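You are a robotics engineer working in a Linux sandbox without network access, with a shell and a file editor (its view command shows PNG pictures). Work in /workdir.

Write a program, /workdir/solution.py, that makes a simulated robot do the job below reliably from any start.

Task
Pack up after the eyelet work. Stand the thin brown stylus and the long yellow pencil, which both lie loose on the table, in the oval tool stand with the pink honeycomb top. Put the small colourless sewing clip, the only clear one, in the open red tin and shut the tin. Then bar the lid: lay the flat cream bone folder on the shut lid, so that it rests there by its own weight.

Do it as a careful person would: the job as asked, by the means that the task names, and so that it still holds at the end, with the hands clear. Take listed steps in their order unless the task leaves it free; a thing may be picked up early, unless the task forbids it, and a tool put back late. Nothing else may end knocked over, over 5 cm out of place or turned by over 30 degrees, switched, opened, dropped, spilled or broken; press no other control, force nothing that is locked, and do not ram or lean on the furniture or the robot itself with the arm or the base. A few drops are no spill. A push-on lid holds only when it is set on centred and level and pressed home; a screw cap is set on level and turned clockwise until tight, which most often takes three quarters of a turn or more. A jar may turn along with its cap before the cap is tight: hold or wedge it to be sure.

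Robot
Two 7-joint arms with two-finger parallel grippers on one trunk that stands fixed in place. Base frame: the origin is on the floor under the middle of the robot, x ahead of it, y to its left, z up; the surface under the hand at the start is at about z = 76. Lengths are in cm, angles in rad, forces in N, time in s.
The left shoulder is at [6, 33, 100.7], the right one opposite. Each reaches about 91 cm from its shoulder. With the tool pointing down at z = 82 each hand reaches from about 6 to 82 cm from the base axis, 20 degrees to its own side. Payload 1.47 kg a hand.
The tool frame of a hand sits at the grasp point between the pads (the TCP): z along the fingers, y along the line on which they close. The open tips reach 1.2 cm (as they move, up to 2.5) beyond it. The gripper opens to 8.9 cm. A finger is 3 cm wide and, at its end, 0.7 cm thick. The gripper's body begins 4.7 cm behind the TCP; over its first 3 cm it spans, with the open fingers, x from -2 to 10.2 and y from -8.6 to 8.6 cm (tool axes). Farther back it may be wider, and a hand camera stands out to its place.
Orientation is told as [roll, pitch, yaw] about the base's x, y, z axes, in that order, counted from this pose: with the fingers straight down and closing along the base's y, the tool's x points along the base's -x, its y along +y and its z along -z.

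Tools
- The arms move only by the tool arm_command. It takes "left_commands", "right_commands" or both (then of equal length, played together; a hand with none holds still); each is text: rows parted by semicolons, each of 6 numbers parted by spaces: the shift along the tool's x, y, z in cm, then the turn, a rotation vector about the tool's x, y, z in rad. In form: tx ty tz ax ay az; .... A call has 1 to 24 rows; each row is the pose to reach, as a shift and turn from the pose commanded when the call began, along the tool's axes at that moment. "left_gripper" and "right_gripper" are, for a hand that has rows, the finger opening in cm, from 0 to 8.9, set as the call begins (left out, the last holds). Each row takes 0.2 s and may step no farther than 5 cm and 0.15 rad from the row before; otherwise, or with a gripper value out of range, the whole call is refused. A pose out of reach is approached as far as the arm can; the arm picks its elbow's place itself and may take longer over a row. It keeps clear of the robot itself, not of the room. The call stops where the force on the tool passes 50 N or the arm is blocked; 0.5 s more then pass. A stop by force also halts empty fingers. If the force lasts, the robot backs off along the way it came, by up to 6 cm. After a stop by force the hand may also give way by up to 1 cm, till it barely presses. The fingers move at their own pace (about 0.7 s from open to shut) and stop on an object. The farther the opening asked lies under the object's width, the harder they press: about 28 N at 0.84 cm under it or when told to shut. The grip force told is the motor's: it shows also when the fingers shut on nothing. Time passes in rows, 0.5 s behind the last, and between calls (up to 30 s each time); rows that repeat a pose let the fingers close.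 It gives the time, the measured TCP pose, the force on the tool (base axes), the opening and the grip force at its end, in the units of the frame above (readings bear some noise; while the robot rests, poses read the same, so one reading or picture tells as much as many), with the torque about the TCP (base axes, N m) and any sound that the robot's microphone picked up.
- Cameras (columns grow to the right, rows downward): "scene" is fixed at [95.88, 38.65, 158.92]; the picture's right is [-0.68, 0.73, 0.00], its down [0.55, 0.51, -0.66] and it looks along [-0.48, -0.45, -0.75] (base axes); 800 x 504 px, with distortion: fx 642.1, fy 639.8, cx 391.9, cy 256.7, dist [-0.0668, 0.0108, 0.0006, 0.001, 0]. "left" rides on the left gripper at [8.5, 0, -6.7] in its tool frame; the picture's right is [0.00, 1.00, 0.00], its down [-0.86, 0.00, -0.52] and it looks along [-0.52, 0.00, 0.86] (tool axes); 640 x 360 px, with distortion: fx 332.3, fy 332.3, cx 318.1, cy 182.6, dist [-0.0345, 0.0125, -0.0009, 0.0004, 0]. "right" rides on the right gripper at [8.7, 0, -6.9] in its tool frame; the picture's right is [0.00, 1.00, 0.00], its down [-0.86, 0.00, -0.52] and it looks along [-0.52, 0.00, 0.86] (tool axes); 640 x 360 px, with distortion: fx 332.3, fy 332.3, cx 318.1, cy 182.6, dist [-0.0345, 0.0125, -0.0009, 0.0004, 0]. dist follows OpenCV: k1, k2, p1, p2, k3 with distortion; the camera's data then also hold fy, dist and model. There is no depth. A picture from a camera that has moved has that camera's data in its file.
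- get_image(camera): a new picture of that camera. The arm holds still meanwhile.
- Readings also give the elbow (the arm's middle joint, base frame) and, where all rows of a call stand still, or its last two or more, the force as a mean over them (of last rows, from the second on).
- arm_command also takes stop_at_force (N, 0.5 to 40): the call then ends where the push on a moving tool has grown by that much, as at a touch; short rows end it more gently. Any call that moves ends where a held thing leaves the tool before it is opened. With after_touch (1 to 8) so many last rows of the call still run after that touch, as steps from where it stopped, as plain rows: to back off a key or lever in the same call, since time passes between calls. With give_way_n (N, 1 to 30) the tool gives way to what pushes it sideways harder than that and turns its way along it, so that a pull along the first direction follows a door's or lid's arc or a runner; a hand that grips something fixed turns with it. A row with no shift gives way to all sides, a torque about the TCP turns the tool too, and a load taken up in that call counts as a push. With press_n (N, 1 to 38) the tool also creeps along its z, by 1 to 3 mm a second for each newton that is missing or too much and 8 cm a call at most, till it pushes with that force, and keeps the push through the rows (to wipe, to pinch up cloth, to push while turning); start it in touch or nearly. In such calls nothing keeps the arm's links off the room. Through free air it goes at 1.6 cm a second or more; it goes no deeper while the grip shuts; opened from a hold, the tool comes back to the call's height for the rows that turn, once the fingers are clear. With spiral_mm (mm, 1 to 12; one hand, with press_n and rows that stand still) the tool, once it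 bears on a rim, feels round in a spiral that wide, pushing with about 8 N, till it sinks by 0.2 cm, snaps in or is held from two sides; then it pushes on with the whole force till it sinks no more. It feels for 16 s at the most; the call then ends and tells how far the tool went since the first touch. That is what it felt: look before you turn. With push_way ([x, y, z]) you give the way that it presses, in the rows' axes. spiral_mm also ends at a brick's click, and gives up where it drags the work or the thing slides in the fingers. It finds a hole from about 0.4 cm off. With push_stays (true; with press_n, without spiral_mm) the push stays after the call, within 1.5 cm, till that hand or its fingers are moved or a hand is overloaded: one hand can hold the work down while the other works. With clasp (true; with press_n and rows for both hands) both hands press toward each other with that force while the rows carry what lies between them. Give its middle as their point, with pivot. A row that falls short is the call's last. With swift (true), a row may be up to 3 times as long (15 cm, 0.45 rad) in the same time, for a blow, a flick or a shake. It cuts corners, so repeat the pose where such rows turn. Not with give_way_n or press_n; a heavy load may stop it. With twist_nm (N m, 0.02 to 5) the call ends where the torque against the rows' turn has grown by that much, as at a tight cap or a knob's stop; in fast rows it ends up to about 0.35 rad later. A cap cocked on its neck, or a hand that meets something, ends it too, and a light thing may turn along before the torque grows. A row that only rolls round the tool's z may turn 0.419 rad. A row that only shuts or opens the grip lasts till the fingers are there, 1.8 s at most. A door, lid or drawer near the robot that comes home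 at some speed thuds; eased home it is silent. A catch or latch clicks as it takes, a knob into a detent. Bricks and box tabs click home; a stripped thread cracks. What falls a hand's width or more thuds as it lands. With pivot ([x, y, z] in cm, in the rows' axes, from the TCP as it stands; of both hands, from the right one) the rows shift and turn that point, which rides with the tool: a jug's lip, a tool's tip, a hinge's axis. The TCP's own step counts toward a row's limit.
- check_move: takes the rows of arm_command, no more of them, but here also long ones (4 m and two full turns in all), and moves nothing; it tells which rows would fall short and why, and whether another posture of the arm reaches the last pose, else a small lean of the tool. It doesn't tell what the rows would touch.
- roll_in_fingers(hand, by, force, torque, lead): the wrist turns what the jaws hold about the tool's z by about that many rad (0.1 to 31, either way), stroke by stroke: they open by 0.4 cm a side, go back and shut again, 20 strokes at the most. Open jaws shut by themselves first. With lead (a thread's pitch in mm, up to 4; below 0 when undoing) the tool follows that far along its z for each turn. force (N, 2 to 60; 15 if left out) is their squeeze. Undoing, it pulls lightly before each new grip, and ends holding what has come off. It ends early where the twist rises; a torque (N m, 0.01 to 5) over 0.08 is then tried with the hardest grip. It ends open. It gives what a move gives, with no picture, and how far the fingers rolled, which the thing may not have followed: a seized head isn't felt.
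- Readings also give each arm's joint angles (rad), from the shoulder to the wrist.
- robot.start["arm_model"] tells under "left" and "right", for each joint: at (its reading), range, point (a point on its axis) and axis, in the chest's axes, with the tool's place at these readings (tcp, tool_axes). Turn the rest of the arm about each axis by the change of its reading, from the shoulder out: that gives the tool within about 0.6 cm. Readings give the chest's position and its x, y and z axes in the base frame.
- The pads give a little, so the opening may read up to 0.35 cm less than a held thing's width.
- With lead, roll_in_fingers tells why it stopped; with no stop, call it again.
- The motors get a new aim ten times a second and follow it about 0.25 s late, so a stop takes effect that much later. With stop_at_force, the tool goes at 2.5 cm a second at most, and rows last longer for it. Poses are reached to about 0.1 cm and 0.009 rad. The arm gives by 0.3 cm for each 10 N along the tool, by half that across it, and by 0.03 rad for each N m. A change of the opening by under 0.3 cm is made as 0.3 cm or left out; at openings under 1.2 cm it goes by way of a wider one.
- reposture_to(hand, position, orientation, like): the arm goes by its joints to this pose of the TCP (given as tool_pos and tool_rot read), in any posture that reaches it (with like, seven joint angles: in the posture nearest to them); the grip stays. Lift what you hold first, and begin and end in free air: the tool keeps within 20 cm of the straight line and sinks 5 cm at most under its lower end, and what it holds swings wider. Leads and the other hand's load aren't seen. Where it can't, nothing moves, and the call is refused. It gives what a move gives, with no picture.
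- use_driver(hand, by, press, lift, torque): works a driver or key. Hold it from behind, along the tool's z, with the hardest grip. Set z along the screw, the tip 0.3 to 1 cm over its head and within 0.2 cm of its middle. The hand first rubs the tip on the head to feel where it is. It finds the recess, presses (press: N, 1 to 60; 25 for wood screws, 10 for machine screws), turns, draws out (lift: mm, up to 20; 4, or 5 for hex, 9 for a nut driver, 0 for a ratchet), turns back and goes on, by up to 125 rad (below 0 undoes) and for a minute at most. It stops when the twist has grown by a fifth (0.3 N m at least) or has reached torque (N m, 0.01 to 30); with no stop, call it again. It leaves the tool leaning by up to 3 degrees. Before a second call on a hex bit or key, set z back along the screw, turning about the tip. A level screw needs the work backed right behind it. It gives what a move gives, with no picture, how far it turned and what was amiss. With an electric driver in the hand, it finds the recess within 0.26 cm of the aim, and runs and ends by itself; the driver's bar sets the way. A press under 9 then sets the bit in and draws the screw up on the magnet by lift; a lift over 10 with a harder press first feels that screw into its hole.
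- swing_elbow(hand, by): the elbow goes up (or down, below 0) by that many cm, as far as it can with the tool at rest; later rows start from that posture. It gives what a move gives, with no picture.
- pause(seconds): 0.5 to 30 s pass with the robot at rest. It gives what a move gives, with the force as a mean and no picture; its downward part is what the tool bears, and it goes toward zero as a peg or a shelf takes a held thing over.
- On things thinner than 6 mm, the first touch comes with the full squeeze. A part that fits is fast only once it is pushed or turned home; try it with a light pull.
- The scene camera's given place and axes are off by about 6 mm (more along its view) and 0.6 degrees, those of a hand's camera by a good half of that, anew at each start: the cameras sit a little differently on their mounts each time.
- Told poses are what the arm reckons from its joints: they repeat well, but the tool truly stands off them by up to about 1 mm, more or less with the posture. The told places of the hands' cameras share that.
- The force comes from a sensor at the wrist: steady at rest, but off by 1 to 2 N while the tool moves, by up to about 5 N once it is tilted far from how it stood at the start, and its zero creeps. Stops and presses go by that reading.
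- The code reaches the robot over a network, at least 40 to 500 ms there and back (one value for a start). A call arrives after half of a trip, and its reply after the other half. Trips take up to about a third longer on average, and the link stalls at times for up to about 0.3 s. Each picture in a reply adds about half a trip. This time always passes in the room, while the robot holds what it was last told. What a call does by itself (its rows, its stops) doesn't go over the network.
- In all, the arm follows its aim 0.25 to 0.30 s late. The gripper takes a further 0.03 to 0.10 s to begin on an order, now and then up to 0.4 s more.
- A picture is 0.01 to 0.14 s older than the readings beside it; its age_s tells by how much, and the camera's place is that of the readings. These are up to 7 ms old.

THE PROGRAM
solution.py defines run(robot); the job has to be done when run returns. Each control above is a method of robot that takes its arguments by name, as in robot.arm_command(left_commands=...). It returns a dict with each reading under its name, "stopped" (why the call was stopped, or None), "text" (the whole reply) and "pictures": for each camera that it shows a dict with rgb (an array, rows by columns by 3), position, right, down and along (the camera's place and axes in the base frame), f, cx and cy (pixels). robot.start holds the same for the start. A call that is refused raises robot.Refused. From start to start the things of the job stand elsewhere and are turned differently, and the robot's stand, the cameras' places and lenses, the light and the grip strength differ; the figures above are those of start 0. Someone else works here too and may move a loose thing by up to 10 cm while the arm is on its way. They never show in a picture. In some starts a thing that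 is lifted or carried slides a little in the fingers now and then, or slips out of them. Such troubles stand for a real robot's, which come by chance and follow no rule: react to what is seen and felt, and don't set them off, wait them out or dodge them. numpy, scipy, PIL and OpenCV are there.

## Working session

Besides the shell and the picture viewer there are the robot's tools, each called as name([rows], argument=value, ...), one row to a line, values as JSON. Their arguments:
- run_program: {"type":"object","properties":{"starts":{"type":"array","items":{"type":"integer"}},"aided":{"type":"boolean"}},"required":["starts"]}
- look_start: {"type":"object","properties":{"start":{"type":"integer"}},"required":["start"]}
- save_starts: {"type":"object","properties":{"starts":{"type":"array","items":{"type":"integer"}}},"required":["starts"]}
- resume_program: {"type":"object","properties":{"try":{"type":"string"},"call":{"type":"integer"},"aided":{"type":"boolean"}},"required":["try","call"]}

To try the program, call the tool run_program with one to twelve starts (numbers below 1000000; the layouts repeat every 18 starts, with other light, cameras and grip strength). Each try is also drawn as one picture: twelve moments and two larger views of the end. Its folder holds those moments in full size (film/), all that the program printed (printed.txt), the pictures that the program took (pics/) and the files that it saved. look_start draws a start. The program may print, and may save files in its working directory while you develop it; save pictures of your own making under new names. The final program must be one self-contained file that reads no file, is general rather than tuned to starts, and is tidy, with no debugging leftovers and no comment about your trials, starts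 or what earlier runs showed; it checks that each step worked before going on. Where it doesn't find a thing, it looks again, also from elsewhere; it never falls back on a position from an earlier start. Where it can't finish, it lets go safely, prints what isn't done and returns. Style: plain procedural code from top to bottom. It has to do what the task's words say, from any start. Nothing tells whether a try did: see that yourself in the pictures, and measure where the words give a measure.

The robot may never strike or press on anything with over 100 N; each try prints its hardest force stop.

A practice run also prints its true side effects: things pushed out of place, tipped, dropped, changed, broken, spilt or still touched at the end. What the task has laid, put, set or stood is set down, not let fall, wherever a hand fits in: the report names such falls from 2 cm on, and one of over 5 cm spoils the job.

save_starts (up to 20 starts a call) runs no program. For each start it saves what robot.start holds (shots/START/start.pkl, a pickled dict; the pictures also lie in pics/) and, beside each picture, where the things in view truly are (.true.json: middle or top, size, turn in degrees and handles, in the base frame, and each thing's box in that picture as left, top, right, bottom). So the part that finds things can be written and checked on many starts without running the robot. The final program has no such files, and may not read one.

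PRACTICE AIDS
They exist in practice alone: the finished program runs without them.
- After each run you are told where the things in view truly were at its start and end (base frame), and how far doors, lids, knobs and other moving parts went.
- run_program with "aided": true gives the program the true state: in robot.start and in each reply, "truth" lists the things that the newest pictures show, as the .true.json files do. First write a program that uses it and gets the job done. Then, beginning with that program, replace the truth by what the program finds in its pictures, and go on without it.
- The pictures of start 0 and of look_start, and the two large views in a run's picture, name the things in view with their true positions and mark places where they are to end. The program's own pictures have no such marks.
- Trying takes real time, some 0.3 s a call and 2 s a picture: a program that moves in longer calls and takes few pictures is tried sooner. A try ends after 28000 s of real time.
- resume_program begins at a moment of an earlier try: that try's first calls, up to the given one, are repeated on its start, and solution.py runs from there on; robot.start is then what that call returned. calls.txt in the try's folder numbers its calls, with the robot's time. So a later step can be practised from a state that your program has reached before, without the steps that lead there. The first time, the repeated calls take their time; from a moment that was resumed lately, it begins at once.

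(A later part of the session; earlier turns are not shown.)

run_program(starts=[18,21,23,15,16,17,4,7,8,10,11,13], aided=true)

```text
start 18: the program ran to its end; ended at 374 s after 178 calls; force stops 0; side effects: none; picture: runs/015_start18/film.png
truly, at the start (base frame, cm): pencil middle [42.5, -21.8, 76.4], turned -90.0 degrees; tool stand middle [60.0, -8.0, 77.7], turned -90.0 degrees; embossing stylus middle [41.0, -0.9, 76.3], turned -90.0 degrees; sewing clip middle [56.0, 22.0, 76.3], turned -90.0 degrees; eyelet tin middle [55.0, 10.0, 76.5], turned -90.0 degrees; tin lid middle [55.0, 15.4, 80.4], turned to 115.0 degrees (shut 0.0, open 115.0); bone folder middle [78.6, -16.1, 76.5], turned -174.0 degrees; eyelet middle [53.8, 10.0, 76.3], turned -53.0 degrees; eyelet middle [55.0, 12.2, 76.3], turned -53.0 degrees; clip jaw middle [56.0, 21.8, 76.6], turned to -0.0 degrees (shut 0.0, open 32.0); eyelet middle [55.9, 11.1, 76.3], turned -53.0 degrees; eyelet middle [55.7, 8.9, 76.3], turned -53.0 degrees; eyelet middle [55.3, 7.8, 76.3], turned -53.0 degrees; plain gift tag middle [68.3, 36.5, 76.0], turned 121.0 degrees; tag end middle [70.6, 37.9, 76.0], turned to 0.0 degrees (shut 0.0, open 80.0); clip jaw middle [76.9, 5.2, 76.8], turned to 2.0 degrees (shut 0.0, open 32.0)
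truly, at the end (base frame, cm): pencil middle [60.0, -10.9, 83.9], turned 163.0 degrees; tool stand middle [60.0, -8.0, 77.7], turned -90.0 degrees; embossing stylus middle [59.3, -5.4, 82.9], turned 170.0 degrees; eyelet tin middle [55.0, 9.9, 76.5], turned -90.0 degrees; tin lid middle [55.0, 9.9, 77.2], turned to 1.0 degrees (shut 0.0, open 115.0); bone folder middle [54.9, 9.9, 77.6], turned -135.0 degrees; plain gift tag middle [68.3, 36.5, 76.0], turned 121.0 degrees; tag end middle [70.6, 37.9, 76.0], turned to 0.0 degrees (shut 0.0, open 80.0)
truly, parts that move: tin lid turns from 0 (shut) to 115 (open) degrees: 115 at the start, 0.1 to 115 on the way, 1 at the end; clip jaw turns from 0 (shut) to 32 (open) degrees: -0 at the start, -0 to -0 on the way, -0 at the end; tag end turns from 0 (shut) to 80 (open) degrees: 0 at the start, 0 to 0 on the way, 0 at the end; clip jaw turns from 0 (shut) to 32 (open) degrees: 2 at the start, 2 to 2 on the way, 2 at the end; clip jaw turns from 0 (shut) to 32 (open) degrees: -0 at the start, -0 to 2 on the way, -0 at the end; booklet cover turns from 0 (shut) to 178 (open) degrees: -0 at the start, -0 to -0 on the way, -0 at the end; pliers handle turns from 0 (shut) to 8 (open) degrees: -0 at the start, -0 to -0 on the way, -0 at the end; clip jaw turns from 0 (shut) to 32 (open) degrees: -0 at the start, -0 to -0 on the way, -0 at the end
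Trouble: the fingers didn't get the folder

start 21: the program ran to its end; ended at 1562 s after 676 calls; force stops 0; side effects: tin tipped; eyelet tipped; eyelet tipped; eyelet tipped; eyelet tipped; eyelet tipped; picture: runs/015_start21/film.png
truly, at the start (base frame, cm): pencil middle [32.5, -31.8, 76.4], turned -90.0 degrees; tool stand middle [50.0, -18.0, 77.7], turned -90.0 degrees; embossing stylus middle [31.0, -10.9, 76.3], turned -90.0 degrees; sewing clip middle [46.0, 12.0, 76.3], turned -90.0 degrees; eyelet tin middle [45.0, 0.0, 76.5], turned -90.0 degrees; tin lid middle [45.0, 5.4, 80.4], turned to 115.0 degrees (shut 0.0, open 115.0); bone folder middle [68.6, -26.1, 76.5], turned -174.0 degrees; clip jaw middle [46.0, 11.8, 76.6], turned to -0.0 degrees (shut 0.0, open 32.0); eyelet middle [45.0, 2.2, 76.3], turned -53.0 degrees; eyelet middle [45.9, 1.1, 76.3], turned -53.0 degrees; eyelet middle [43.8, 0.0, 76.3], turned -53.0 degrees; eyelet middle [45.7, -1.1, 76.3], turned -53.0 degrees; eyelet middle [45.3, -2.2, 76.3], turned -53.0 degrees; plain gift tag middle [58.3, 26.5, 76.0], turned 121.0 degrees; tag end middle [60.6, 27.9, 76.0], turned to 0.0 degrees (shut 0.0, open 80.0); pear card middle [67.5, -31.8, 77.6], turned 23.0 degrees
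truly, at the end (base frame, cm): pencil middle [50.1, -20.9, 83.9], turned 138.0 degrees; tool stand middle [50.0, -18.0, 77.7], turned -90.0 degrees; embossing stylus middle [49.2, -15.1, 82.8], turned 166.0 degrees; eyelet tin middle [44.6, -0.3, 79.7], turned -88.0 degrees; tin lid middle [44.5, 5.2, 76.1], turned to 109.8 degrees (shut 0.0, open 115.0); bone folder middle [68.6, -26.1, 76.5], turned -174.0 degrees; plain gift tag middle [58.3, 26.5, 76.0], turned 121.0 degrees; plain gift tag middle [61.0, 36.2, 76.0], turned 38.0 degrees; tag end middle [60.6, 27.9, 76.0], turned to 0.0 degrees (shut 0.0, open 80.0); tag end middle [62.6, 34.1, 76.0], turned to 0.0 degrees (shut 0.0, open 80.0); album page middle [62.5, 46.5, 76.0], turned -73.0 degrees; pear card middle [67.5, -31.8, 77.6], turned 23.0 degrees; offcut card middle [67.9, -37.1, 76.0], turned 19.0 degrees; clip jaw middle [49.7, 6.8, 76.6], turned to -0.0 degrees (shut 0.0, open 32.0); rubber stamp middle [60.0, -66.0, 79.2], turned -80.0 degrees; garden photo middle [70.5, 28.5, 76.0], turned -109.0 degrees
truly, parts that move: tin lid turns from 0 (shut) to 115 (open) degrees: 115 at the start, 109.8 to 115 on the way, 109.8 at the end; clip jaw turns from 0 (shut) to 32 (open) degrees: -0 at the start, -0 to 2 on the way, -0 at the end; tag end turns from 0 (shut) to 80 (open) degrees: 0 at the start, 0 to 0 on the way, 0 at the end; tag end turns from 0 (shut) to 80 (open) degrees: 0 at the start, 0 to 0 on the way, 0 at the end; tag end turns from 0 (shut) to 80 (open) degrees: 0 at the start, 0 to 0 on the way, 0 at the end; clip jaw turns from 0 (shut) to 32 (open) degrees: 2 at the start, 2 to 2 on the way, 2 at the end; booklet cover turns from 0 (shut) to 178 (open) degrees: -0 at the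 start, -0 to -0 on the way, -0 at the end; clip jaw turns from 0 (shut) to 32 (open) degrees: 2.1 at the start, 2.1 to 2.1 on the way, 2.1 at the end
Trouble: the fingers didn't get the clip
Trouble: the tin isn't where it was
Trouble: the open tin wasn't found
Trouble: the open tin wasn't found
Trouble: the open tin wasn't found
Trouble: the open tin wasn't found
Trouble: the open tin wasn't found
Trouble: the open tin wasn't found
Trouble: the open tin wasn't found
Trouble: the open tin wasn't found
Trouble: the open tin wasn't found
Not done: put the clip in the tin
Not done: shut the tin
Not done: lay the folder on the lid

start 23: the program ran to its end; ended at 383 s after 188 calls; force stops 0; side effects: none; picture: runs/015_start23/film.png
truly, at the start (base frame, cm): pencil middle [42.5, -11.7, 76.4], turned -90.0 degrees; tool stand middle [60.0, 2.0, 77.7], turned -90.0 degrees; embossing stylus middle [41.0, 9.1, 76.3], turned -90.0 degrees; sewing clip middle [56.0, 32.0, 76.3], turned -90.0 degrees; eyelet tin middle [55.0, 20.0, 76.5], turned -90.0 degrees; tin lid middle [55.0, 25.4, 80.4], turned to 115.0 degrees (shut 0.0, open 115.0); bone folder middle [78.6, -6.1, 76.5], turned -174.0 degrees; eyelet middle [55.3, 17.8, 76.3], turned -53.0 degrees; eyelet middle [55.7, 18.9, 76.3], turned -53.0 degrees; eyelet middle [53.8, 20.0, 76.3], turned -53.0 degrees; eyelet middle [55.9, 21.1, 76.3], turned -53.0 degrees; eyelet middle [55.0, 22.2, 76.3], turned -53.0 degrees; clip jaw middle [56.0, 31.8, 76.6], turned to -0.0 degrees (shut 0.0, open 32.0); pear card middle [77.5, -11.8, 77.6], turned 23.0 degrees; offcut card middle [77.9, -17.1, 76.0], turned 19.0 degrees; glue bottle middle [80.1, 11.4, 78.2], turned 146.0 degrees
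truly, at the end (base frame, cm): pencil middle [60.7, -0.2, 83.6], turned 144.0 degrees; tool stand middle [60.0, 2.0, 77.7], turned -90.0 degrees; embossing stylus middle [59.3, 4.7, 82.9], turned -164.0 degrees; eyelet tin middle [55.1, 19.9, 76.5], turned -90.0 degrees; tin lid middle [55.1, 19.9, 77.2], turned to 0.8 degrees (shut 0.0, open 115.0); bone folder middle [55.2, 20.1, 77.6], turned -134.0 degrees; plain gift tag middle [68.2, 46.5, 76.0], turned 121.0 degrees; rubber stamp middle [70.0, -46.0, 79.2], turned -80.0 degrees; tag end middle [70.6, 47.9, 76.0], turned to 0.0 degrees (shut 0.0, open 80.0)
truly, parts that move: tin lid turns from 0 (shut) to 115 (open) degrees: 115 at the start, 0.5 to 115 on the way, 0.8 at the end; clip jaw turns from 0 (shut) to 32 (open) degrees: -0 at the start, -0 to 2 on the way, -0 at the end; clip jaw turns from 0 (shut) to 32 (open) degrees: -0 at the start, -0 to -0 on the way, -0 at the end; clip jaw turns from 0 (shut) to 32 (open) degrees: 2 at the start, 2 to 2 on the way, 2 at the end; booklet cover turns from 0 (shut) to 178 (open) degrees: -0 at the start, -0 to -0 on the way, -0 at the end; tag end turns from 0 (shut) to 80 (open) degrees: 0 at the start, 0 to 0 on the way, 0 at the end; pliers handle turns from 0 (shut) to 8 (open) degrees: -0 at the start, -0 to -0 on the way, -0 at the end; clip jaw turns from 0 (shut) to 32 (open) degrees: -0 at the start, -0 to -0 on the way, -0 at the end
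Trouble: stopped in row 1 (right hand): the held thing left the tool;

start 15: the program ran to its end; ended at 396 s after 177 calls; force stops 0; side effects: none; picture: runs/015_start15/film.png
truly, at the start (base frame, cm): pencil middle [42.5, -31.7, 76.4], turned -90.0 degrees; tool stand middle [60.0, -18.0, 77.7], turned -90.0 degrees; embossing stylus middle [41.0, -10.9, 76.3], turned -90.0 degrees; sewing clip middle [56.0, 12.0, 76.3], turned -90.0 degrees; eyelet tin middle [55.0, 0.0, 76.5], turned -90.0 degrees; tin lid middle [55.0, 5.4, 80.4], turned to 115.0 degrees (shut 0.0, open 115.0); bone folder middle [78.6, -26.1, 76.5], turned -174.0 degrees; clip jaw middle [56.0, 11.8, 76.6], turned to -0.0 degrees (shut 0.0, open 32.0); eyelet middle [55.0, 2.2, 76.3], turned -53.0 degrees; eyelet middle [53.8, 0.0, 76.3], turned -53.0 degrees; eyelet middle [55.9, 1.1, 76.3], turned -53.0 degrees; eyelet middle [55.7, -1.1, 76.3], turned -53.0 degrees; eyelet middle [55.3, -2.2, 76.3], turned -53.0 degrees; pear card middle [77.5, -31.8, 77.6], turned 23.0 degrees; offcut card middle [77.9, -37.1, 76.0], turned 19.0 degrees; ruler middle [81.6, -42.1, 76.2], turned -33.0 degrees
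truly, at the end (base frame, cm): pencil middle [60.2, -20.2, 83.7], turned 157.0 degrees; tool stand middle [60.0, -18.0, 77.7], turned -90.0 degrees; embossing stylus middle [60.2, -15.0, 82.8], turned -173.0 degrees; sewing clip middle [57.2, -1.8, 76.7], turned -91.0 degrees; eyelet tin middle [55.0, -0.1, 76.5], turned -90.0 degrees; tin lid middle [55.0, -0.1, 77.2], turned to 1.0 degrees (shut 0.0, open 115.0); bone folder middle [55.0, 0.0, 77.6], turned 180.0 degrees; plain gift tag middle [68.2, 26.5, 76.0], turned 121.0 degrees; plain gift tag middle [71.0, 36.2, 76.0], turned 38.0 degrees; tag end middle [70.6, 27.9, 76.0], turned to 0.0 degrees (shut 0.0, open 80.0); tag end middle [72.6, 34.1, 76.0], turned to 0.0 degrees (shut 0.0, open 80.0)
truly, parts that move: tin lid turns from 0 (shut) to 115 (open) degrees: 115 at the start, 0.1 to 115 on the way, 1 at the end; clip jaw turns from 0 (shut) to 32 (open) degrees: -0 at the start, -0 to 2 on the way, 2 at the end; tag end turns from 0 (shut) to 80 (open) degrees: 0 at the start, 0 to 0 on the way, 0 at the end; tag end turns from 0 (shut) to 80 (open) degrees: 0 at the start, 0 to 0 on the way, 0 at the end; tag end turns from 0 (shut) to 80 (open) degrees: 0 at the start, 0 to 0 on the way, 0 at the end; clip jaw turns from 0 (shut) to 32 (open) degrees: -0 at the start, -0 to -0 on the way, -0 at the end; clip jaw turns from 0 (shut) to 32 (open) degrees: 2 at the start, 2 to 2 on the way, 2 at the end; booklet cover turns from 0 (shut) to 178 (open) degrees: -0 at the start, -0 to -0 on the way, -0 at the end
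Trouble: stopped in row 1 (right hand): the held thing left the tool; 
Trouble: stopped in row 2 (right hand): the held thing left the tool;

start 16: the program ran to its end; ended at 337 s after 163 calls; force stops 0; side effects: none; picture: runs/015_start16/film.png
truly, at the start (base frame, cm): pencil middle [37.5, -21.8, 76.4], turned -90.0 degrees; tool stand middle [55.0, -8.0, 77.7], turned -90.0 degrees; embossing stylus middle [36.0, -0.9, 76.3], turned -90.0 degrees; sewing clip middle [51.0, 22.0, 76.3], turned -90.0 degrees; eyelet tin middle [50.0, 10.0, 76.5], turned -90.0 degrees; tin lid middle [50.0, 15.4, 80.4], turned to 115.0 degrees (shut 0.0, open 115.0); bone folder middle [73.6, -16.1, 76.5], turned -174.0 degrees; clip jaw middle [51.0, 21.8, 76.6], turned to -0.0 degrees (shut 0.0, open 32.0); eyelet middle [50.0, 12.2, 76.3], turned -53.0 degrees; eyelet middle [48.8, 10.0, 76.3], turned -53.0 degrees; eyelet middle [50.9, 11.1, 76.3], turned -53.0 degrees; eyelet middle [50.7, 8.9, 76.3], turned -53.0 degrees; eyelet middle [50.3, 7.8, 76.3], turned -53.0 degrees; pear card middle [72.5, -21.8, 77.6], turned 23.0 degrees; glue bottle middle [75.1, 1.4, 78.2], turned 146.0 degrees; plain gift tag middle [63.3, 36.5, 76.0], turned 121.0 degrees
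truly, at the end (base frame, cm): pencil middle [55.6, -10.5, 83.7], turned 165.0 degrees; tool stand middle [55.0, -8.0, 77.7], turned -90.0 degrees; embossing stylus middle [54.3, -5.3, 82.9], turned -172.0 degrees; eyelet tin middle [50.2, 9.8, 76.5], turned -88.0 degrees; tin lid middle [50.2, 9.8, 77.2], turned to 1.1 degrees (shut 0.0, open 115.0); bone folder middle [50.1, 9.9, 77.6], turned -133.0 degrees; plain gift tag middle [63.3, 36.5, 76.0], turned 121.0 degrees; tag end middle [65.6, 37.9, 76.0], turned to 0.0 degrees (shut 0.0, open 80.0); plain gift tag middle [66.0, 46.2, 76.0], turned 38.0 degrees; tag end middle [67.6, 44.1, 76.0], turned to 0.0 degrees (shut 0.0, open 80.0); rubber stamp middle [65.0, -56.0, 79.2], turned -80.0 degrees; album page middle [67.5, 56.5, 76.0], turned -73.0 degrees
truly, parts that move: tin lid turns from 0 (shut) to 115 (open) degrees: 115 at the start, 0.1 to 115 on the way, 1.1 at the end; clip jaw turns from 0 (shut) to 32 (open) degrees: -0 at the start, -0 to 2 on the way, -0 at the end; tag end turns from 0 (shut) to 80 (open) degrees: 0 at the start, 0 to 0 on the way, -0 at the end; clip jaw turns from 0 (shut) to 32 (open) degrees: -0 at the start, -0 to -0 on the way, -0 at the end; clip jaw turns from 0 (shut) to 32 (open) degrees: 2 at the start, 2 to 2 on the way, 2 at the end; tag end turns from 0 (shut) to 80 (open) degrees: 0 at the start, 0 to 0 on the way, 0 at the end; tag end turns from 0 (shut) to 80 (open) degrees: 0 at the start, 0 to 0 on the way, 0 at the end; booklet cover turns from 0 (shut) to 178 (open) degrees: -0 at the start, -0 to -0 on the way, -0 at the end

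start 17: the program ran to its end; ended at 340 s after 174 calls; force stops 0; side effects: eyelet tipped; picture: runs/015_start17/film.png
truly, at the start (base frame, cm): pencil middle [32.5, -31.8, 76.4], turned -90.0 degrees; tool stand middle [50.0, -18.0, 77.7], turned -90.0 degrees; embossing stylus middle [31.0, -10.9, 76.3], turned -90.0 degrees; sewing clip middle [46.0, 12.0, 76.3], turned -90.0 degrees; eyelet tin middle [45.0, 0.0, 76.5], turned -90.0 degrees; tin lid middle [45.0, 5.4, 80.4], turned to 115.0 degrees (shut 0.0, open 115.0); bone folder middle [68.6, -26.1, 76.5], turned -174.0 degrees; clip jaw middle [46.0, 11.8, 76.6], turned to -0.0 degrees (shut 0.0, open 32.0); eyelet middle [45.0, 2.2, 76.3], turned -53.0 degrees; eyelet middle [43.8, 0.0, 76.3], turned -53.0 degrees; eyelet middle [45.9, 1.1, 76.3], turned -53.0 degrees; eyelet middle [45.7, -1.1, 76.3], turned -53.0 degrees; eyelet middle [45.3, -2.2, 76.3], turned -53.0 degrees; plain gift tag middle [58.3, 26.5, 76.0], turned 121.0 degrees; pear card middle [67.5, -31.8, 77.6], turned 23.0 degrees; tag end middle [60.6, 27.9, 76.0], turned to 0.0 degrees (shut 0.0, open 80.0)
truly, at the end (base frame, cm): pencil middle [50.0, -20.9, 83.9], turned 138.0 degrees; tool stand middle [50.0, -18.0, 77.7], turned -90.0 degrees; embossing stylus middle [49.3, -15.2, 82.9], turned -170.0 degrees; sewing clip middle [41.0, 8.2, 76.3], turned 7.0 degrees; eyelet tin middle [43.8, 1.2, 76.5], turned -110.0 degrees; tin lid middle [43.8, 1.2, 77.1], turned to -0.0 degrees (shut 0.0, open 115.0); bone folder middle [43.8, 0.7, 77.5], turned -103.0 degrees; clip jaw middle [41.2, 8.2, 76.6], turned to -0.0 degrees (shut 0.0, open 32.0); pear card middle [67.5, -31.8, 77.6], turned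 23.0 degrees; rubber stamp middle [60.0, -66.0, 79.2], turned -80.0 degrees; ruler middle [71.6, -42.1, 76.2], turned -33.0 degrees
truly, parts that move: tin lid turns from 0 (shut) to 115 (open) degrees: 115 at the start, -0 to 115 on the way, -0 at the end; clip jaw turns from 0 (shut) to 32 (open) degrees: -0 at the start, -0 to 2 on the way, -0 at the end; tag end turns from 0 (shut) to 80 (open) degrees: 0 at the start, 0 to 0 on the way, -0 at the end; tag end turns from 0 (shut) to 80 (open) degrees: 0 at the start, 0 to 0 on the way, 0 at the end; tag end turns from 0 (shut) to 80 (open) degrees: 0 at the start, 0 to 0 on the way, 0 at the end; clip jaw turns from 0 (shut) to 32 (open) degrees: 2 at the start, 2 to 2 on the way, 2 at the end; booklet cover turns from 0 (shut) to 178 (open) degrees: -0 at the start, -0 to -0 on the way, -0 at the end; clip jaw turns from 0 (shut) to 32 (open) degrees: 2.1 at the start, 2.1 to 2.1 on the way, 2.1 at the end
Trouble: the fingers didn't get the clip
Trouble: a finger met something beside the clip
Trouble: the folder slipped out of the fingers

start 4: the program ran to its end; ended at 474 s after 202 calls; force stops 0; side effects: card pear was pushed out of place; picture: runs/015_start4/film.png
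truly, at the start (base frame, cm): pencil middle [37.5, -11.8, 76.4], turned -90.0 degrees; tool stand middle [55.0, 2.0, 77.7], turned -90.0 degrees; embossing stylus middle [36.0, 9.1, 76.3], turned -90.0 degrees; sewing clip middle [51.0, 32.0, 76.3], turned -90.0 degrees; eyelet tin middle [50.0, 20.0, 76.5], turned -90.0 degrees; tin lid middle [50.0, 25.4, 80.4], turned to 115.0 degrees (shut 0.0, open 115.0); bone folder middle [73.6, -6.1, 76.5], turned -174.0 degrees; clip jaw middle [51.0, 31.8, 76.6], turned to -0.0 degrees (shut 0.0, open 32.0); eyelet middle [50.0, 22.2, 76.3], turned -53.0 degrees; eyelet middle [48.8, 20.0, 76.3], turned -53.0 degrees; eyelet middle [50.9, 21.1, 76.3], turned -53.0 degrees; eyelet middle [50.7, 18.9, 76.3], turned -53.0 degrees; eyelet middle [50.3, 17.8, 76.3], turned -53.0 degrees
truly, at the end (base frame, cm): pencil middle [54.8, -0.8, 83.9], turned 178.0 degrees; tool stand middle [55.0, 2.0, 77.7], turned -90.0 degrees; embossing stylus middle [54.3, 4.8, 82.8], turned -158.0 degrees; eyelet tin middle [50.0, 19.9, 76.5], turned -90.0 degrees; tin lid middle [50.0, 19.9, 77.2], turned to 1.1 degrees (shut 0.0, open 115.0); bone folder middle [49.9, 20.0, 77.6], turned -135.0 degrees; rubber stamp middle [65.0, -46.0, 79.2], turned -80.0 degrees; title card middle [65.0, -58.0, 76.0], turned -94.0 degrees
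truly, parts that move: tin lid turns from 0 (shut) to 115 (open) degrees: 115 at the start, 0.2 to 115 on the way, 1.1 at the end; clip jaw turns from 0 (shut) to 32 (open) degrees: -0 at the start, -0 to 2 on the way, -0 at the end; clip jaw turns from 0 (shut) to 32 (open) degrees: -0 at the start, -0 to -0 on the way, -0 at the end; clip jaw turns from 0 (shut) to 32 (open) degrees: 2 at the start, 2 to 2 on the way, 2 at the end; booklet cover turns from 0 (shut) to 178 (open) degrees: -0 at the start, -0 to -0 on the way, -0 at the end; tag end turns from 0 (shut) to 80 (open) degrees: 0 at the start, 0 to 0 on the way, -0 at the end; pliers handle turns from 0 (shut) to 8 (open) degrees: -0 at the start, -0 to -0 on the way, -0 at the end; clip jaw turns from 0 (shut) to 32 (open) degrees: -0 at the start, -0 to -0 on the way, -0 at the end
Trouble: the fingers didn't get the clip
Trouble: the fingers didn't get the folder

start 7: the program ran to its end; ended at 326 s after 162 calls; force stops 0; side effects: none; picture: runs/015_start7/film.png
truly, at the start (base frame, cm): pencil middle [37.5, -26.8, 76.4], turned -90.0 degrees; tool stand middle [55.0, -13.0, 77.7], turned -90.0 degrees; embossing stylus middle [36.0, -5.9, 76.3], turned -90.0 degrees; sewing clip middle [51.0, 17.0, 76.3], turned -90.0 degrees; eyelet tin middle [50.0, 5.0, 76.5], turned -90.0 degrees; tin lid middle [50.0, 10.4, 80.4], turned to 115.0 degrees (shut 0.0, open 115.0); bone folder middle [73.6, -21.1, 76.5], turned -174.0 degrees; clip jaw middle [51.0, 16.8, 76.6], turned to -0.0 degrees (shut 0.0, open 32.0); eyelet middle [50.0, 7.2, 76.3], turned -53.0 degrees; eyelet middle [48.8, 5.0, 76.3], turned -53.0 degrees; eyelet middle [50.9, 6.1, 76.3], turned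 -53.0 degrees; eyelet middle [50.7, 3.9, 76.3], turned -53.0 degrees; eyelet middle [50.3, 2.8, 76.3], turned -53.0 degrees; plain gift tag middle [63.3, 31.5, 76.0], turned 121.0 degrees; tag end middle [65.6, 32.9, 76.0], turned to 0.0 degrees (shut 0.0, open 80.0); plain gift tag middle [66.0, 41.2, 76.0], turned 38.0 degrees
truly, at the end (base frame, cm): pencil middle [55.3, -15.2, 83.7], turned 157.0 degrees; tool stand middle [55.0, -13.0, 77.7], turned -90.0 degrees; embossing stylus middle [54.3, -10.2, 82.8], turned 171.0 degrees; eyelet tin middle [50.5, 4.5, 76.5], turned -88.0 degrees; tin lid middle [50.5, 4.5, 77.2], turned to 1.0 degrees (shut 0.0, open 115.0); bone folder middle [50.4, 4.7, 77.6], turned -133.0 degrees; plain gift tag middle [63.3, 31.5, 76.0], turned 121.0 degrees; tag end middle [65.6, 32.9, 76.0], turned to 0.0 degrees (shut 0.0, open 80.0); plain gift tag middle [66.0, 41.2, 76.0], turned 38.0 degrees; tag end middle [67.6, 39.1, 76.0], turned to 0.0 degrees (shut 0.0, open 80.0); album page middle [67.5, 51.5, 76.0], turned -73.0 degrees; rubber stamp middle [65.0, -61.0, 79.2], turned -80.0 degrees
truly, parts that move: tin lid turns from 0 (shut) to 115 (open) degrees: 115 at the start, 0.1 to 115 on the way, 1 at the end; clip jaw turns from 0 (shut) to 32 (open) degrees: -0 at the start, -0 to 2 on the way, -0 at the end; tag end turns from 0 (shut) to 80 (open) degrees: 0 at the start, 0 to 0 on the way, -0 at the end; tag end turns from 0 (shut) to 80 (open) degrees: 0 at the start, 0 to 0 on the way, 0 at the end; tag end turns from 0 (shut) to 80 (open) degrees: 0 at the start, 0 to 0 on the way, 0 at the end; clip jaw turns from 0 (shut) to 32 (open) degrees: 2 at the start, 2 to 2 on the way, 2 at the end; booklet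 cover turns from 0 (shut) to 178 (open) degrees: -0 at the start, -0 to -0 on the way, -0 at the end; clip jaw turns from 0 (shut) to 32 (open) degrees: 2.1 at the start, 2.1 to 2.1 on the way, 2.1 at the end

start 8: the program ran to its end; ended at 320 s after 163 calls; force stops 0; side effects: none; picture: runs/015_start8/film.png
truly, at the start (base frame, cm): pencil middle [32.5, -21.8, 76.4], turned -90.0 degrees; tool stand middle [50.0, -8.0, 77.7], turned -90.0 degrees; embossing stylus middle [31.0, -0.9, 76.3], turned -90.0 degrees; sewing clip middle [46.0, 22.0, 76.3], turned -90.0 degrees; eyelet tin middle [45.0, 10.0, 76.5], turned -90.0 degrees; tin lid middle [45.0, 15.4, 80.4], turned to 115.0 degrees (shut 0.0, open 115.0); bone folder middle [68.6, -16.1, 76.5], turned -174.0 degrees; clip jaw middle [46.0, 21.8, 76.6], turned to -0.0 degrees (shut 0.0, open 32.0); eyelet middle [45.0, 12.2, 76.3], turned -53.0 degrees; eyelet middle [45.9, 11.1, 76.3], turned -53.0 degrees; eyelet middle [43.8, 10.0, 76.3], turned -53.0 degrees; eyelet middle [45.7, 8.9, 76.3], turned -53.0 degrees; eyelet middle [45.3, 7.8, 76.3], turned -53.0 degrees; plain gift tag middle [58.3, 36.5, 76.0], turned 121.0 degrees; tag end middle [60.6, 37.9, 76.0], turned to 0.0 degrees (shut 0.0, open 80.0); clip jaw middle [66.9, 5.2, 76.8], turned to 2.0 degrees (shut 0.0, open 32.0)
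truly, at the end (base frame, cm): pencil middle [50.1, -10.9, 83.9], turned 174.0 degrees; tool stand middle [50.0, -8.0, 77.7], turned -90.0 degrees; embossing stylus middle [49.2, -5.4, 82.9], turned -158.0 degrees; eyelet tin middle [45.1, 9.7, 76.5], turned -88.0 degrees; tin lid middle [45.1, 9.7, 77.2], turned to 1.0 degrees (shut 0.0, open 115.0); bone folder middle [45.1, 9.7, 77.6], turned -134.0 degrees; plain gift tag middle [58.3, 36.5, 76.0], turned 121.0 degrees; tag end middle [60.6, 37.9, 76.0], turned to 0.0 degrees (shut 0.0, open 80.0); plain gift tag middle [61.0, 46.2, 76.0], turned 38.0 degrees; tag end middle [62.6, 44.1, 76.0], turned to 0.0 degrees (shut 0.0, open 80.0); rubber stamp middle [60.0, -56.0, 79.2], turned -80.0 degrees; album page middle [62.5, 56.5, 76.0], turned -73.0 degrees; offcut card middle [67.9, -27.1, 76.0], turned 19.0 degrees; pear card middle [67.5, -21.8, 77.6], turned 23.0 degrees; garden photo middle [70.5, 38.5, 76.0], turned -109.0 degrees; ruler middle [71.6, -32.1, 76.2], turned -33.0 degrees
truly, parts that move: tin lid turns from 0 (shut) to 115 (open) degrees: 115 at the start, 0.1 to 115 on the way, 1 at the end; clip jaw turns from 0 (shut) to 32 (open) degrees: -0 at the start, -0 to -0 on the way, -0 at the end; tag end turns from 0 (shut) to 80 (open) degrees: 0 at the start, 0 to 0 on the way, 0 at the end; clip jaw turns from 0 (shut) to 32 (open) degrees: 2 at the start, 2 to 2 on the way, 2 at the end; clip jaw turns from 0 (shut) to 32 (open) degrees: -0 at the start, -0 to 2 on the way, -0 at the end; tag end turns from 0 (shut) to 80 (open) degrees: 0 at the start, 0 to 0 on the way, 0 at the end; tag end turns from 0 (shut) to 80 (open) degrees: 0 at the start, 0 to 0 on the way, 0 at the end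; booklet cover turns from 0 (shut) to 178 (open) degrees: -0 at the start, -0 to -0 on the way, -0 at the end

start 10: the program ran to its end; ended at 346 s after 165 calls; force stops 0; side effects: none; picture: runs/015_start10/film.png
truly, at the start (base frame, cm): pencil middle [47.5, -16.7, 76.4], turned -90.0 degrees; tool stand middle [65.0, -3.0, 77.7], turned -90.0 degrees; embossing stylus middle [46.0, 4.1, 76.3], turned -90.0 degrees; sewing clip middle [61.0, 27.0, 76.3], turned -90.0 degrees; eyelet tin middle [60.0, 15.0, 76.5], turned -90.0 degrees; tin lid middle [60.0, 20.4, 80.4], turned to 115.0 degrees (shut 0.0, open 115.0); bone folder middle [83.6, -11.1, 76.5], turned -174.0 degrees; eyelet middle [60.3, 12.8, 76.3], turned -53.0 degrees; eyelet middle [60.7, 13.9, 76.3], turned -53.0 degrees; eyelet middle [58.8, 15.0, 76.3], turned -53.0 degrees; eyelet middle [60.9, 16.1, 76.3], turned -53.0 degrees; eyelet middle [60.0, 17.2, 76.3], turned -53.0 degrees; clip jaw middle [61.0, 26.8, 76.6], turned to -0.0 degrees (shut 0.0, open 32.0); pear card middle [82.5, -16.8, 77.6], turned 23.0 degrees
truly, at the end (base frame, cm): pencil middle [65.2, -5.7, 83.8], turned -164.0 degrees; tool stand middle [65.0, -3.0, 77.7], turned -90.0 degrees; embossing stylus middle [64.2, -0.3, 82.9], turned -169.0 degrees; eyelet tin middle [60.0, 14.9, 76.5], turned -90.0 degrees; tin lid middle [60.0, 14.9, 77.2], turned to 1.0 degrees (shut 0.0, open 115.0); bone folder middle [60.0, 14.8, 77.6], turned -134.0 degrees
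truly, parts that move: tin lid turns from 0 (shut) to 115 (open) degrees: 115 at the start, 0.1 to 115 on the way, 1 at the end; clip jaw turns from 0 (shut) to 32 (open) degrees: -0 at the start, -0 to 2 on the way, -0 at the end; clip jaw turns from 0 (shut) to 32 (open) degrees: -0 at the start, -0 to -0 on the way, -0 at the end; clip jaw turns from 0 (shut) to 32 (open) degrees: 2 at the start, 2 to 2 on the way, 2 at the end; booklet cover turns from 0 (shut) to 178 (open) degrees: -0 at the start, -0 to -0 on the way, -0 at the end; tag end turns from 0 (shut) to 80 (open) degrees: 0 at the start, 0 to 0 on the way, 0 at the end; tag end turns from 0 (shut) to 80 (open) degrees: 0 at the start, 0 to 0 on the way, 0 at the end; tag end turns from 0 (shut) to 80 (open) degrees: 0 at the start, 0 to 0 on the way, -0 at the end

start 11: the program ran to its end; ended at 331 s after 171 calls; force stops 0; side effects: none; picture: runs/015_start11/film.png
truly, at the start (base frame, cm): pencil middle [37.5, -21.7, 76.4], turned -90.0 degrees; tool stand middle [55.0, -8.0, 77.7], turned -90.0 degrees; embossing stylus middle [36.0, -0.9, 76.3], turned -90.0 degrees; sewing clip middle [51.0, 22.0, 76.3], turned -90.0 degrees; eyelet tin middle [50.0, 10.0, 76.5], turned -90.0 degrees; tin lid middle [50.0, 15.4, 80.4], turned to 115.0 degrees (shut 0.0, open 115.0); bone folder middle [73.6, -16.1, 76.5], turned -174.0 degrees; clip jaw middle [51.0, 21.8, 76.6], turned to -0.0 degrees (shut 0.0, open 32.0); eyelet middle [50.0, 12.2, 76.3], turned -53.0 degrees; eyelet middle [48.8, 10.0, 76.3], turned -53.0 degrees; eyelet middle [50.9, 11.1, 76.3], turned -53.0 degrees; eyelet middle [50.7, 8.9, 76.3], turned -53.0 degrees; eyelet middle [50.3, 7.8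, 76.3], turned -53.0 degrees; plain gift tag middle [63.2, 36.5, 76.0], turned 121.0 degrees; tag end middle [65.6, 37.9, 76.0], turned to 0.0 degrees (shut 0.0, open 80.0); clip jaw middle [71.9, 5.2, 76.8], turned to 2.0 degrees (shut 0.0, open 32.0)
truly, at the end (base frame, cm): pencil middle [55.3, -10.3, 83.7], turned 165.0 degrees; tool stand middle [55.0, -8.0, 77.7], turned -90.0 degrees; embossing stylus middle [54.2, -5.2, 82.9], turned 179.0 degrees; eyelet tin middle [50.0, 10.0, 76.5], turned -90.0 degrees; tin lid middle [50.0, 10.0, 77.2], turned to 1.0 degrees (shut 0.0, open 115.0); bone folder middle [48.8, 8.1, 77.6], turned 155.0 degrees; plain gift tag middle [63.2, 36.5, 76.0], turned 121.0 degrees; tag end middle [65.6, 37.9, 76.0], turned to 0.0 degrees (shut 0.0, open 80.0); plain gift tag middle [66.0, 46.2, 76.0], turned 38.0 degrees; tag end middle [67.6, 44.1, 76.0], turned to 0.0 degrees (shut 0.0, open 80.0); rubber stamp middle [65.0, -56.0, 79.2], turned -80.0 degrees; album page middle [67.5, 56.5, 76.0], turned -73.0 degrees
truly, parts that move: tin lid turns from 0 (shut) to 115 (open) degrees: 115 at the start, 0.1 to 115 on the way, 1 at the end; clip jaw turns from 0 (shut) to 32 (open) degrees: -0 at the start, -0 to -0 on the way, -0 at the end; tag end turns from 0 (shut) to 80 (open) degrees: 0 at the start, 0 to 0 on the way, -0 at the end; clip jaw turns from 0 (shut) to 32 (open) degrees: 2 at the start, 2 to 2 on the way, 2 at the end; clip jaw turns from 0 (shut) to 32 (open) degrees: -0 at the start, -0 to 2 on the way, -0 at the end; tag end turns from 0 (shut) to 80 (open) degrees: 0 at the start, 0 to 0 on the way, 0 at the end; tag end turns from 0 (shut) to 80 (open) degrees: 0 at the start, 0 to 0 on the way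, 0 at the end; booklet cover turns from 0 (shut) to 178 (open) degrees: -0 at the start, -0 to -0 on the way, -0 at the end
Trouble: the folder slipped out of the fingers
Trouble: the folder slipped out of the fingers

start 13: the program ran to its end; ended at 361 s after 181 calls; force stops 0; side effects: none; picture: runs/015_start13/film.png
truly, at the start (base frame, cm): pencil middle [47.5, -31.8, 76.4], turned -90.0 degrees; tool stand middle [65.0, -18.0, 77.7], turned -90.0 degrees; embossing stylus middle [46.0, -10.9, 76.3], turned -90.0 degrees; sewing clip middle [61.0, 12.0, 76.3], turned -90.0 degrees; eyelet tin middle [60.0, 0.0, 76.5], turned -90.0 degrees; tin lid middle [60.0, 5.4, 80.4], turned to 115.0 degrees (shut 0.0, open 115.0); bone folder middle [83.6, -26.1, 76.5], turned -174.0 degrees; clip jaw middle [61.0, 11.8, 76.6], turned to -0.0 degrees (shut 0.0, open 32.0); eyelet middle [60.0, 2.2, 76.3], turned -53.0 degrees; eyelet middle [58.8, 0.0, 76.3], turned -53.0 degrees; eyelet middle [60.9, 1.1, 76.3], turned -53.0 degrees; eyelet middle [60.7, -1.1, 76.3], turned -53.0 degrees; eyelet middle [60.3, -2.2, 76.3], turned -53.0 degrees; plain gift tag middle [73.3, 26.5, 76.0], turned 121.0 degrees
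truly, at the end (base frame, cm): pencil middle [65.1, -20.6, 83.8], turned 156.0 degrees; tool stand middle [65.0, -18.0, 77.7], turned -90.0 degrees; embossing stylus middle [65.1, -15.4, 82.9], turned 177.0 degrees; eyelet tin middle [60.2, -0.4, 76.5], turned -90.0 degrees; tin lid middle [60.2, -0.4, 77.2], turned to 1.1 degrees (shut 0.0, open 115.0); bone folder middle [60.2, -0.2, 77.6], turned -135.0 degrees
truly, parts that move: tin lid turns from 0 (shut) to 115 (open) degrees: 115 at the start, -0 to 115 on the way, 1.1 at the end; clip jaw turns from 0 (shut) to 32 (open) degrees: -0 at the start, -0 to 2 on the way, -0 at the end; tag end turns from 0 (shut) to 80 (open) degrees: 0 at the start, 0 to 0 on the way, 0 at the end; tag end turns from 0 (shut) to 80 (open) degrees: 0 at the start, 0 to 0 on the way, 0 at the end; tag end turns from 0 (shut) to 80 (open) degrees: 0 at the start, 0 to 0 on the way, -0 at the end; clip jaw turns from 0 (shut) to 32 (open) degrees: -0 at the start, -0 to -0 on the way, -0 at the end; clip jaw turns from 0 (shut) to 32 (open) degrees: 2 at the start, 2 to 2.2 on the way, 2.2 at the end; booklet cover turns from 0 (shut) to 178 (open) degrees: -0 at the start, -0 to -0 on the way, -0 at the end
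Trouble: stopped in row 1 (right hand): the held thing left the tool;
```

```bash
cd /workdir; ls; ls runs | tail -30; wc -l src/*.py; cat src/a_head.py
```

```text
dev
final.py
pics
runs
shots
solution.py
src
start0
008_start0
009_start0
010_start1
010_start10
010_start11
010_start12
010_start13
010_start14
010_start2
010_start4
010_start6
010_start7
010_start8
010_start9
011_start10
012_start10
013_start10
014_start10
015_start10
015_start11
015_start13
015_start15
015_start16
015_start17
015_start18
015_start21
015_start23
015_start4
015_start7
015_start8
   51 src/a_head.py
  411 src/b_vision.py
  344 src/c_motion.py
  344 src/d_steps.py
 1150 total
"""Pack up after the eyelet work: stylus and pencil into the stand, clip into the tin, lid shut, folder on the lid.

Lengths are in cm and angles in rad. A thing's place is (x, y, yaw) on the table. A hand's pose is
(x, y, z, spin, lean x, lean y): spin is the side on which its camera stands, lean is the way in
which the fingers point, with the angle from the vertical as its length.
"""
from itertools import product
from types import SimpleNamespace

import cv2
import numpy as np
from scipy import ndimage, optimize
from scipy.spatial.transform import Rotation

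# The table and the things
TABLE = 76.0
AREA, CELL = np.array([[20.0, -55.0], [95.0, 55.0]]), 0.5     # the part of the room that is searched and mapped
CLUTTER_TOP = TABLE + 5.0
STAND_TOP, STAND_FLOOR = TABLE + 3.4, TABLE + 0.4
HOLES = [(0.4 + 1.8 * k, 0.3) for k in (-2, -1, 0, 1)]        # the whole diamond holes, in the stand's axes
TIN_RIM, TIN_TOP, HINGE, LID_OPEN = TABLE + 1.0, TABLE + 1.15, 3.7, np.radians(115)
RODS = {"stylus": {"length": 13.0, "cone": 2.27, "width": 0.56, "grip": 8.5, "play": 0.33},   # play: towards a hole's corner
        "pencil": {"length": 15.0, "cone": 1.77, "width": 0.72, "grip": 8.8, "play": 0.17}}
BOXES = {"stylus": [(0, 13.0, 0.56, 0.6)],                    # how far along the thing, length, width, height
         "pencil": [(0, 15.0, 0.72, 0.7)],
         "clip": [(0, 2.7, 1.0, 0.7)],
         "folder": [(0, 14.5, 1.85, 0.8)],
         "stand": [(0, 10.3, 5.3, 3.4)],
         "open tin": [(0, 7.4, 6.5, 1.0), (4.6, 1.6, 6.5, 4.5), (6.2, 1.6, 6.5, 7.9)],
         "shut tin": [(0, 7.4, 6.5, 1.15)]}

# The robot
SIDE = {"left": 1, "right": -1}
SHOULDER = {hand: np.array([6.0, 33.0 * side, 100.7]) for hand, side in SIDE.items()}
CAMERA, VIEW = np.array([8.6, 0.0, -6.8]), np.array([-0.52, 0.0, 0.854])                    # in the tool's axes
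PAST_FINGERS = np.array([-0.35, 0.0, 0.937])                  # a line of sight that clears the fingers
FINGER_END, FINGER_HALF, OPEN = 2.52, 1.5, 8.9
FINGER_EDGES = [((1.5, 0.75, -0.5), (1.5, 0.75, 0.8)), ((1.5, 0.6, 0.94), (1.5, 0.3, 0.94)),  # an open finger's outline,
                ((0.9, 0, 0.98), (-0.9, 0, 0.98)), ((-1.42, 0, 0.6), (-1.42, 0, -1.0))]       # with y from its pad
UP = np.array([0, 0, 1.0, 0, 0, 0])
SLANT, GAP = np.pi / 4, 1.3
SEARCH = [np.array(spot) for spot in ((46.0, 20.0), (44.0, -16.0), (70.0, -6.0), (68.0, 22.0))]
TRIES = 6

job = SimpleNamespace()


class Trouble(Exception):
    """A step didn't go as it should; it is begun again from a new look."""
```

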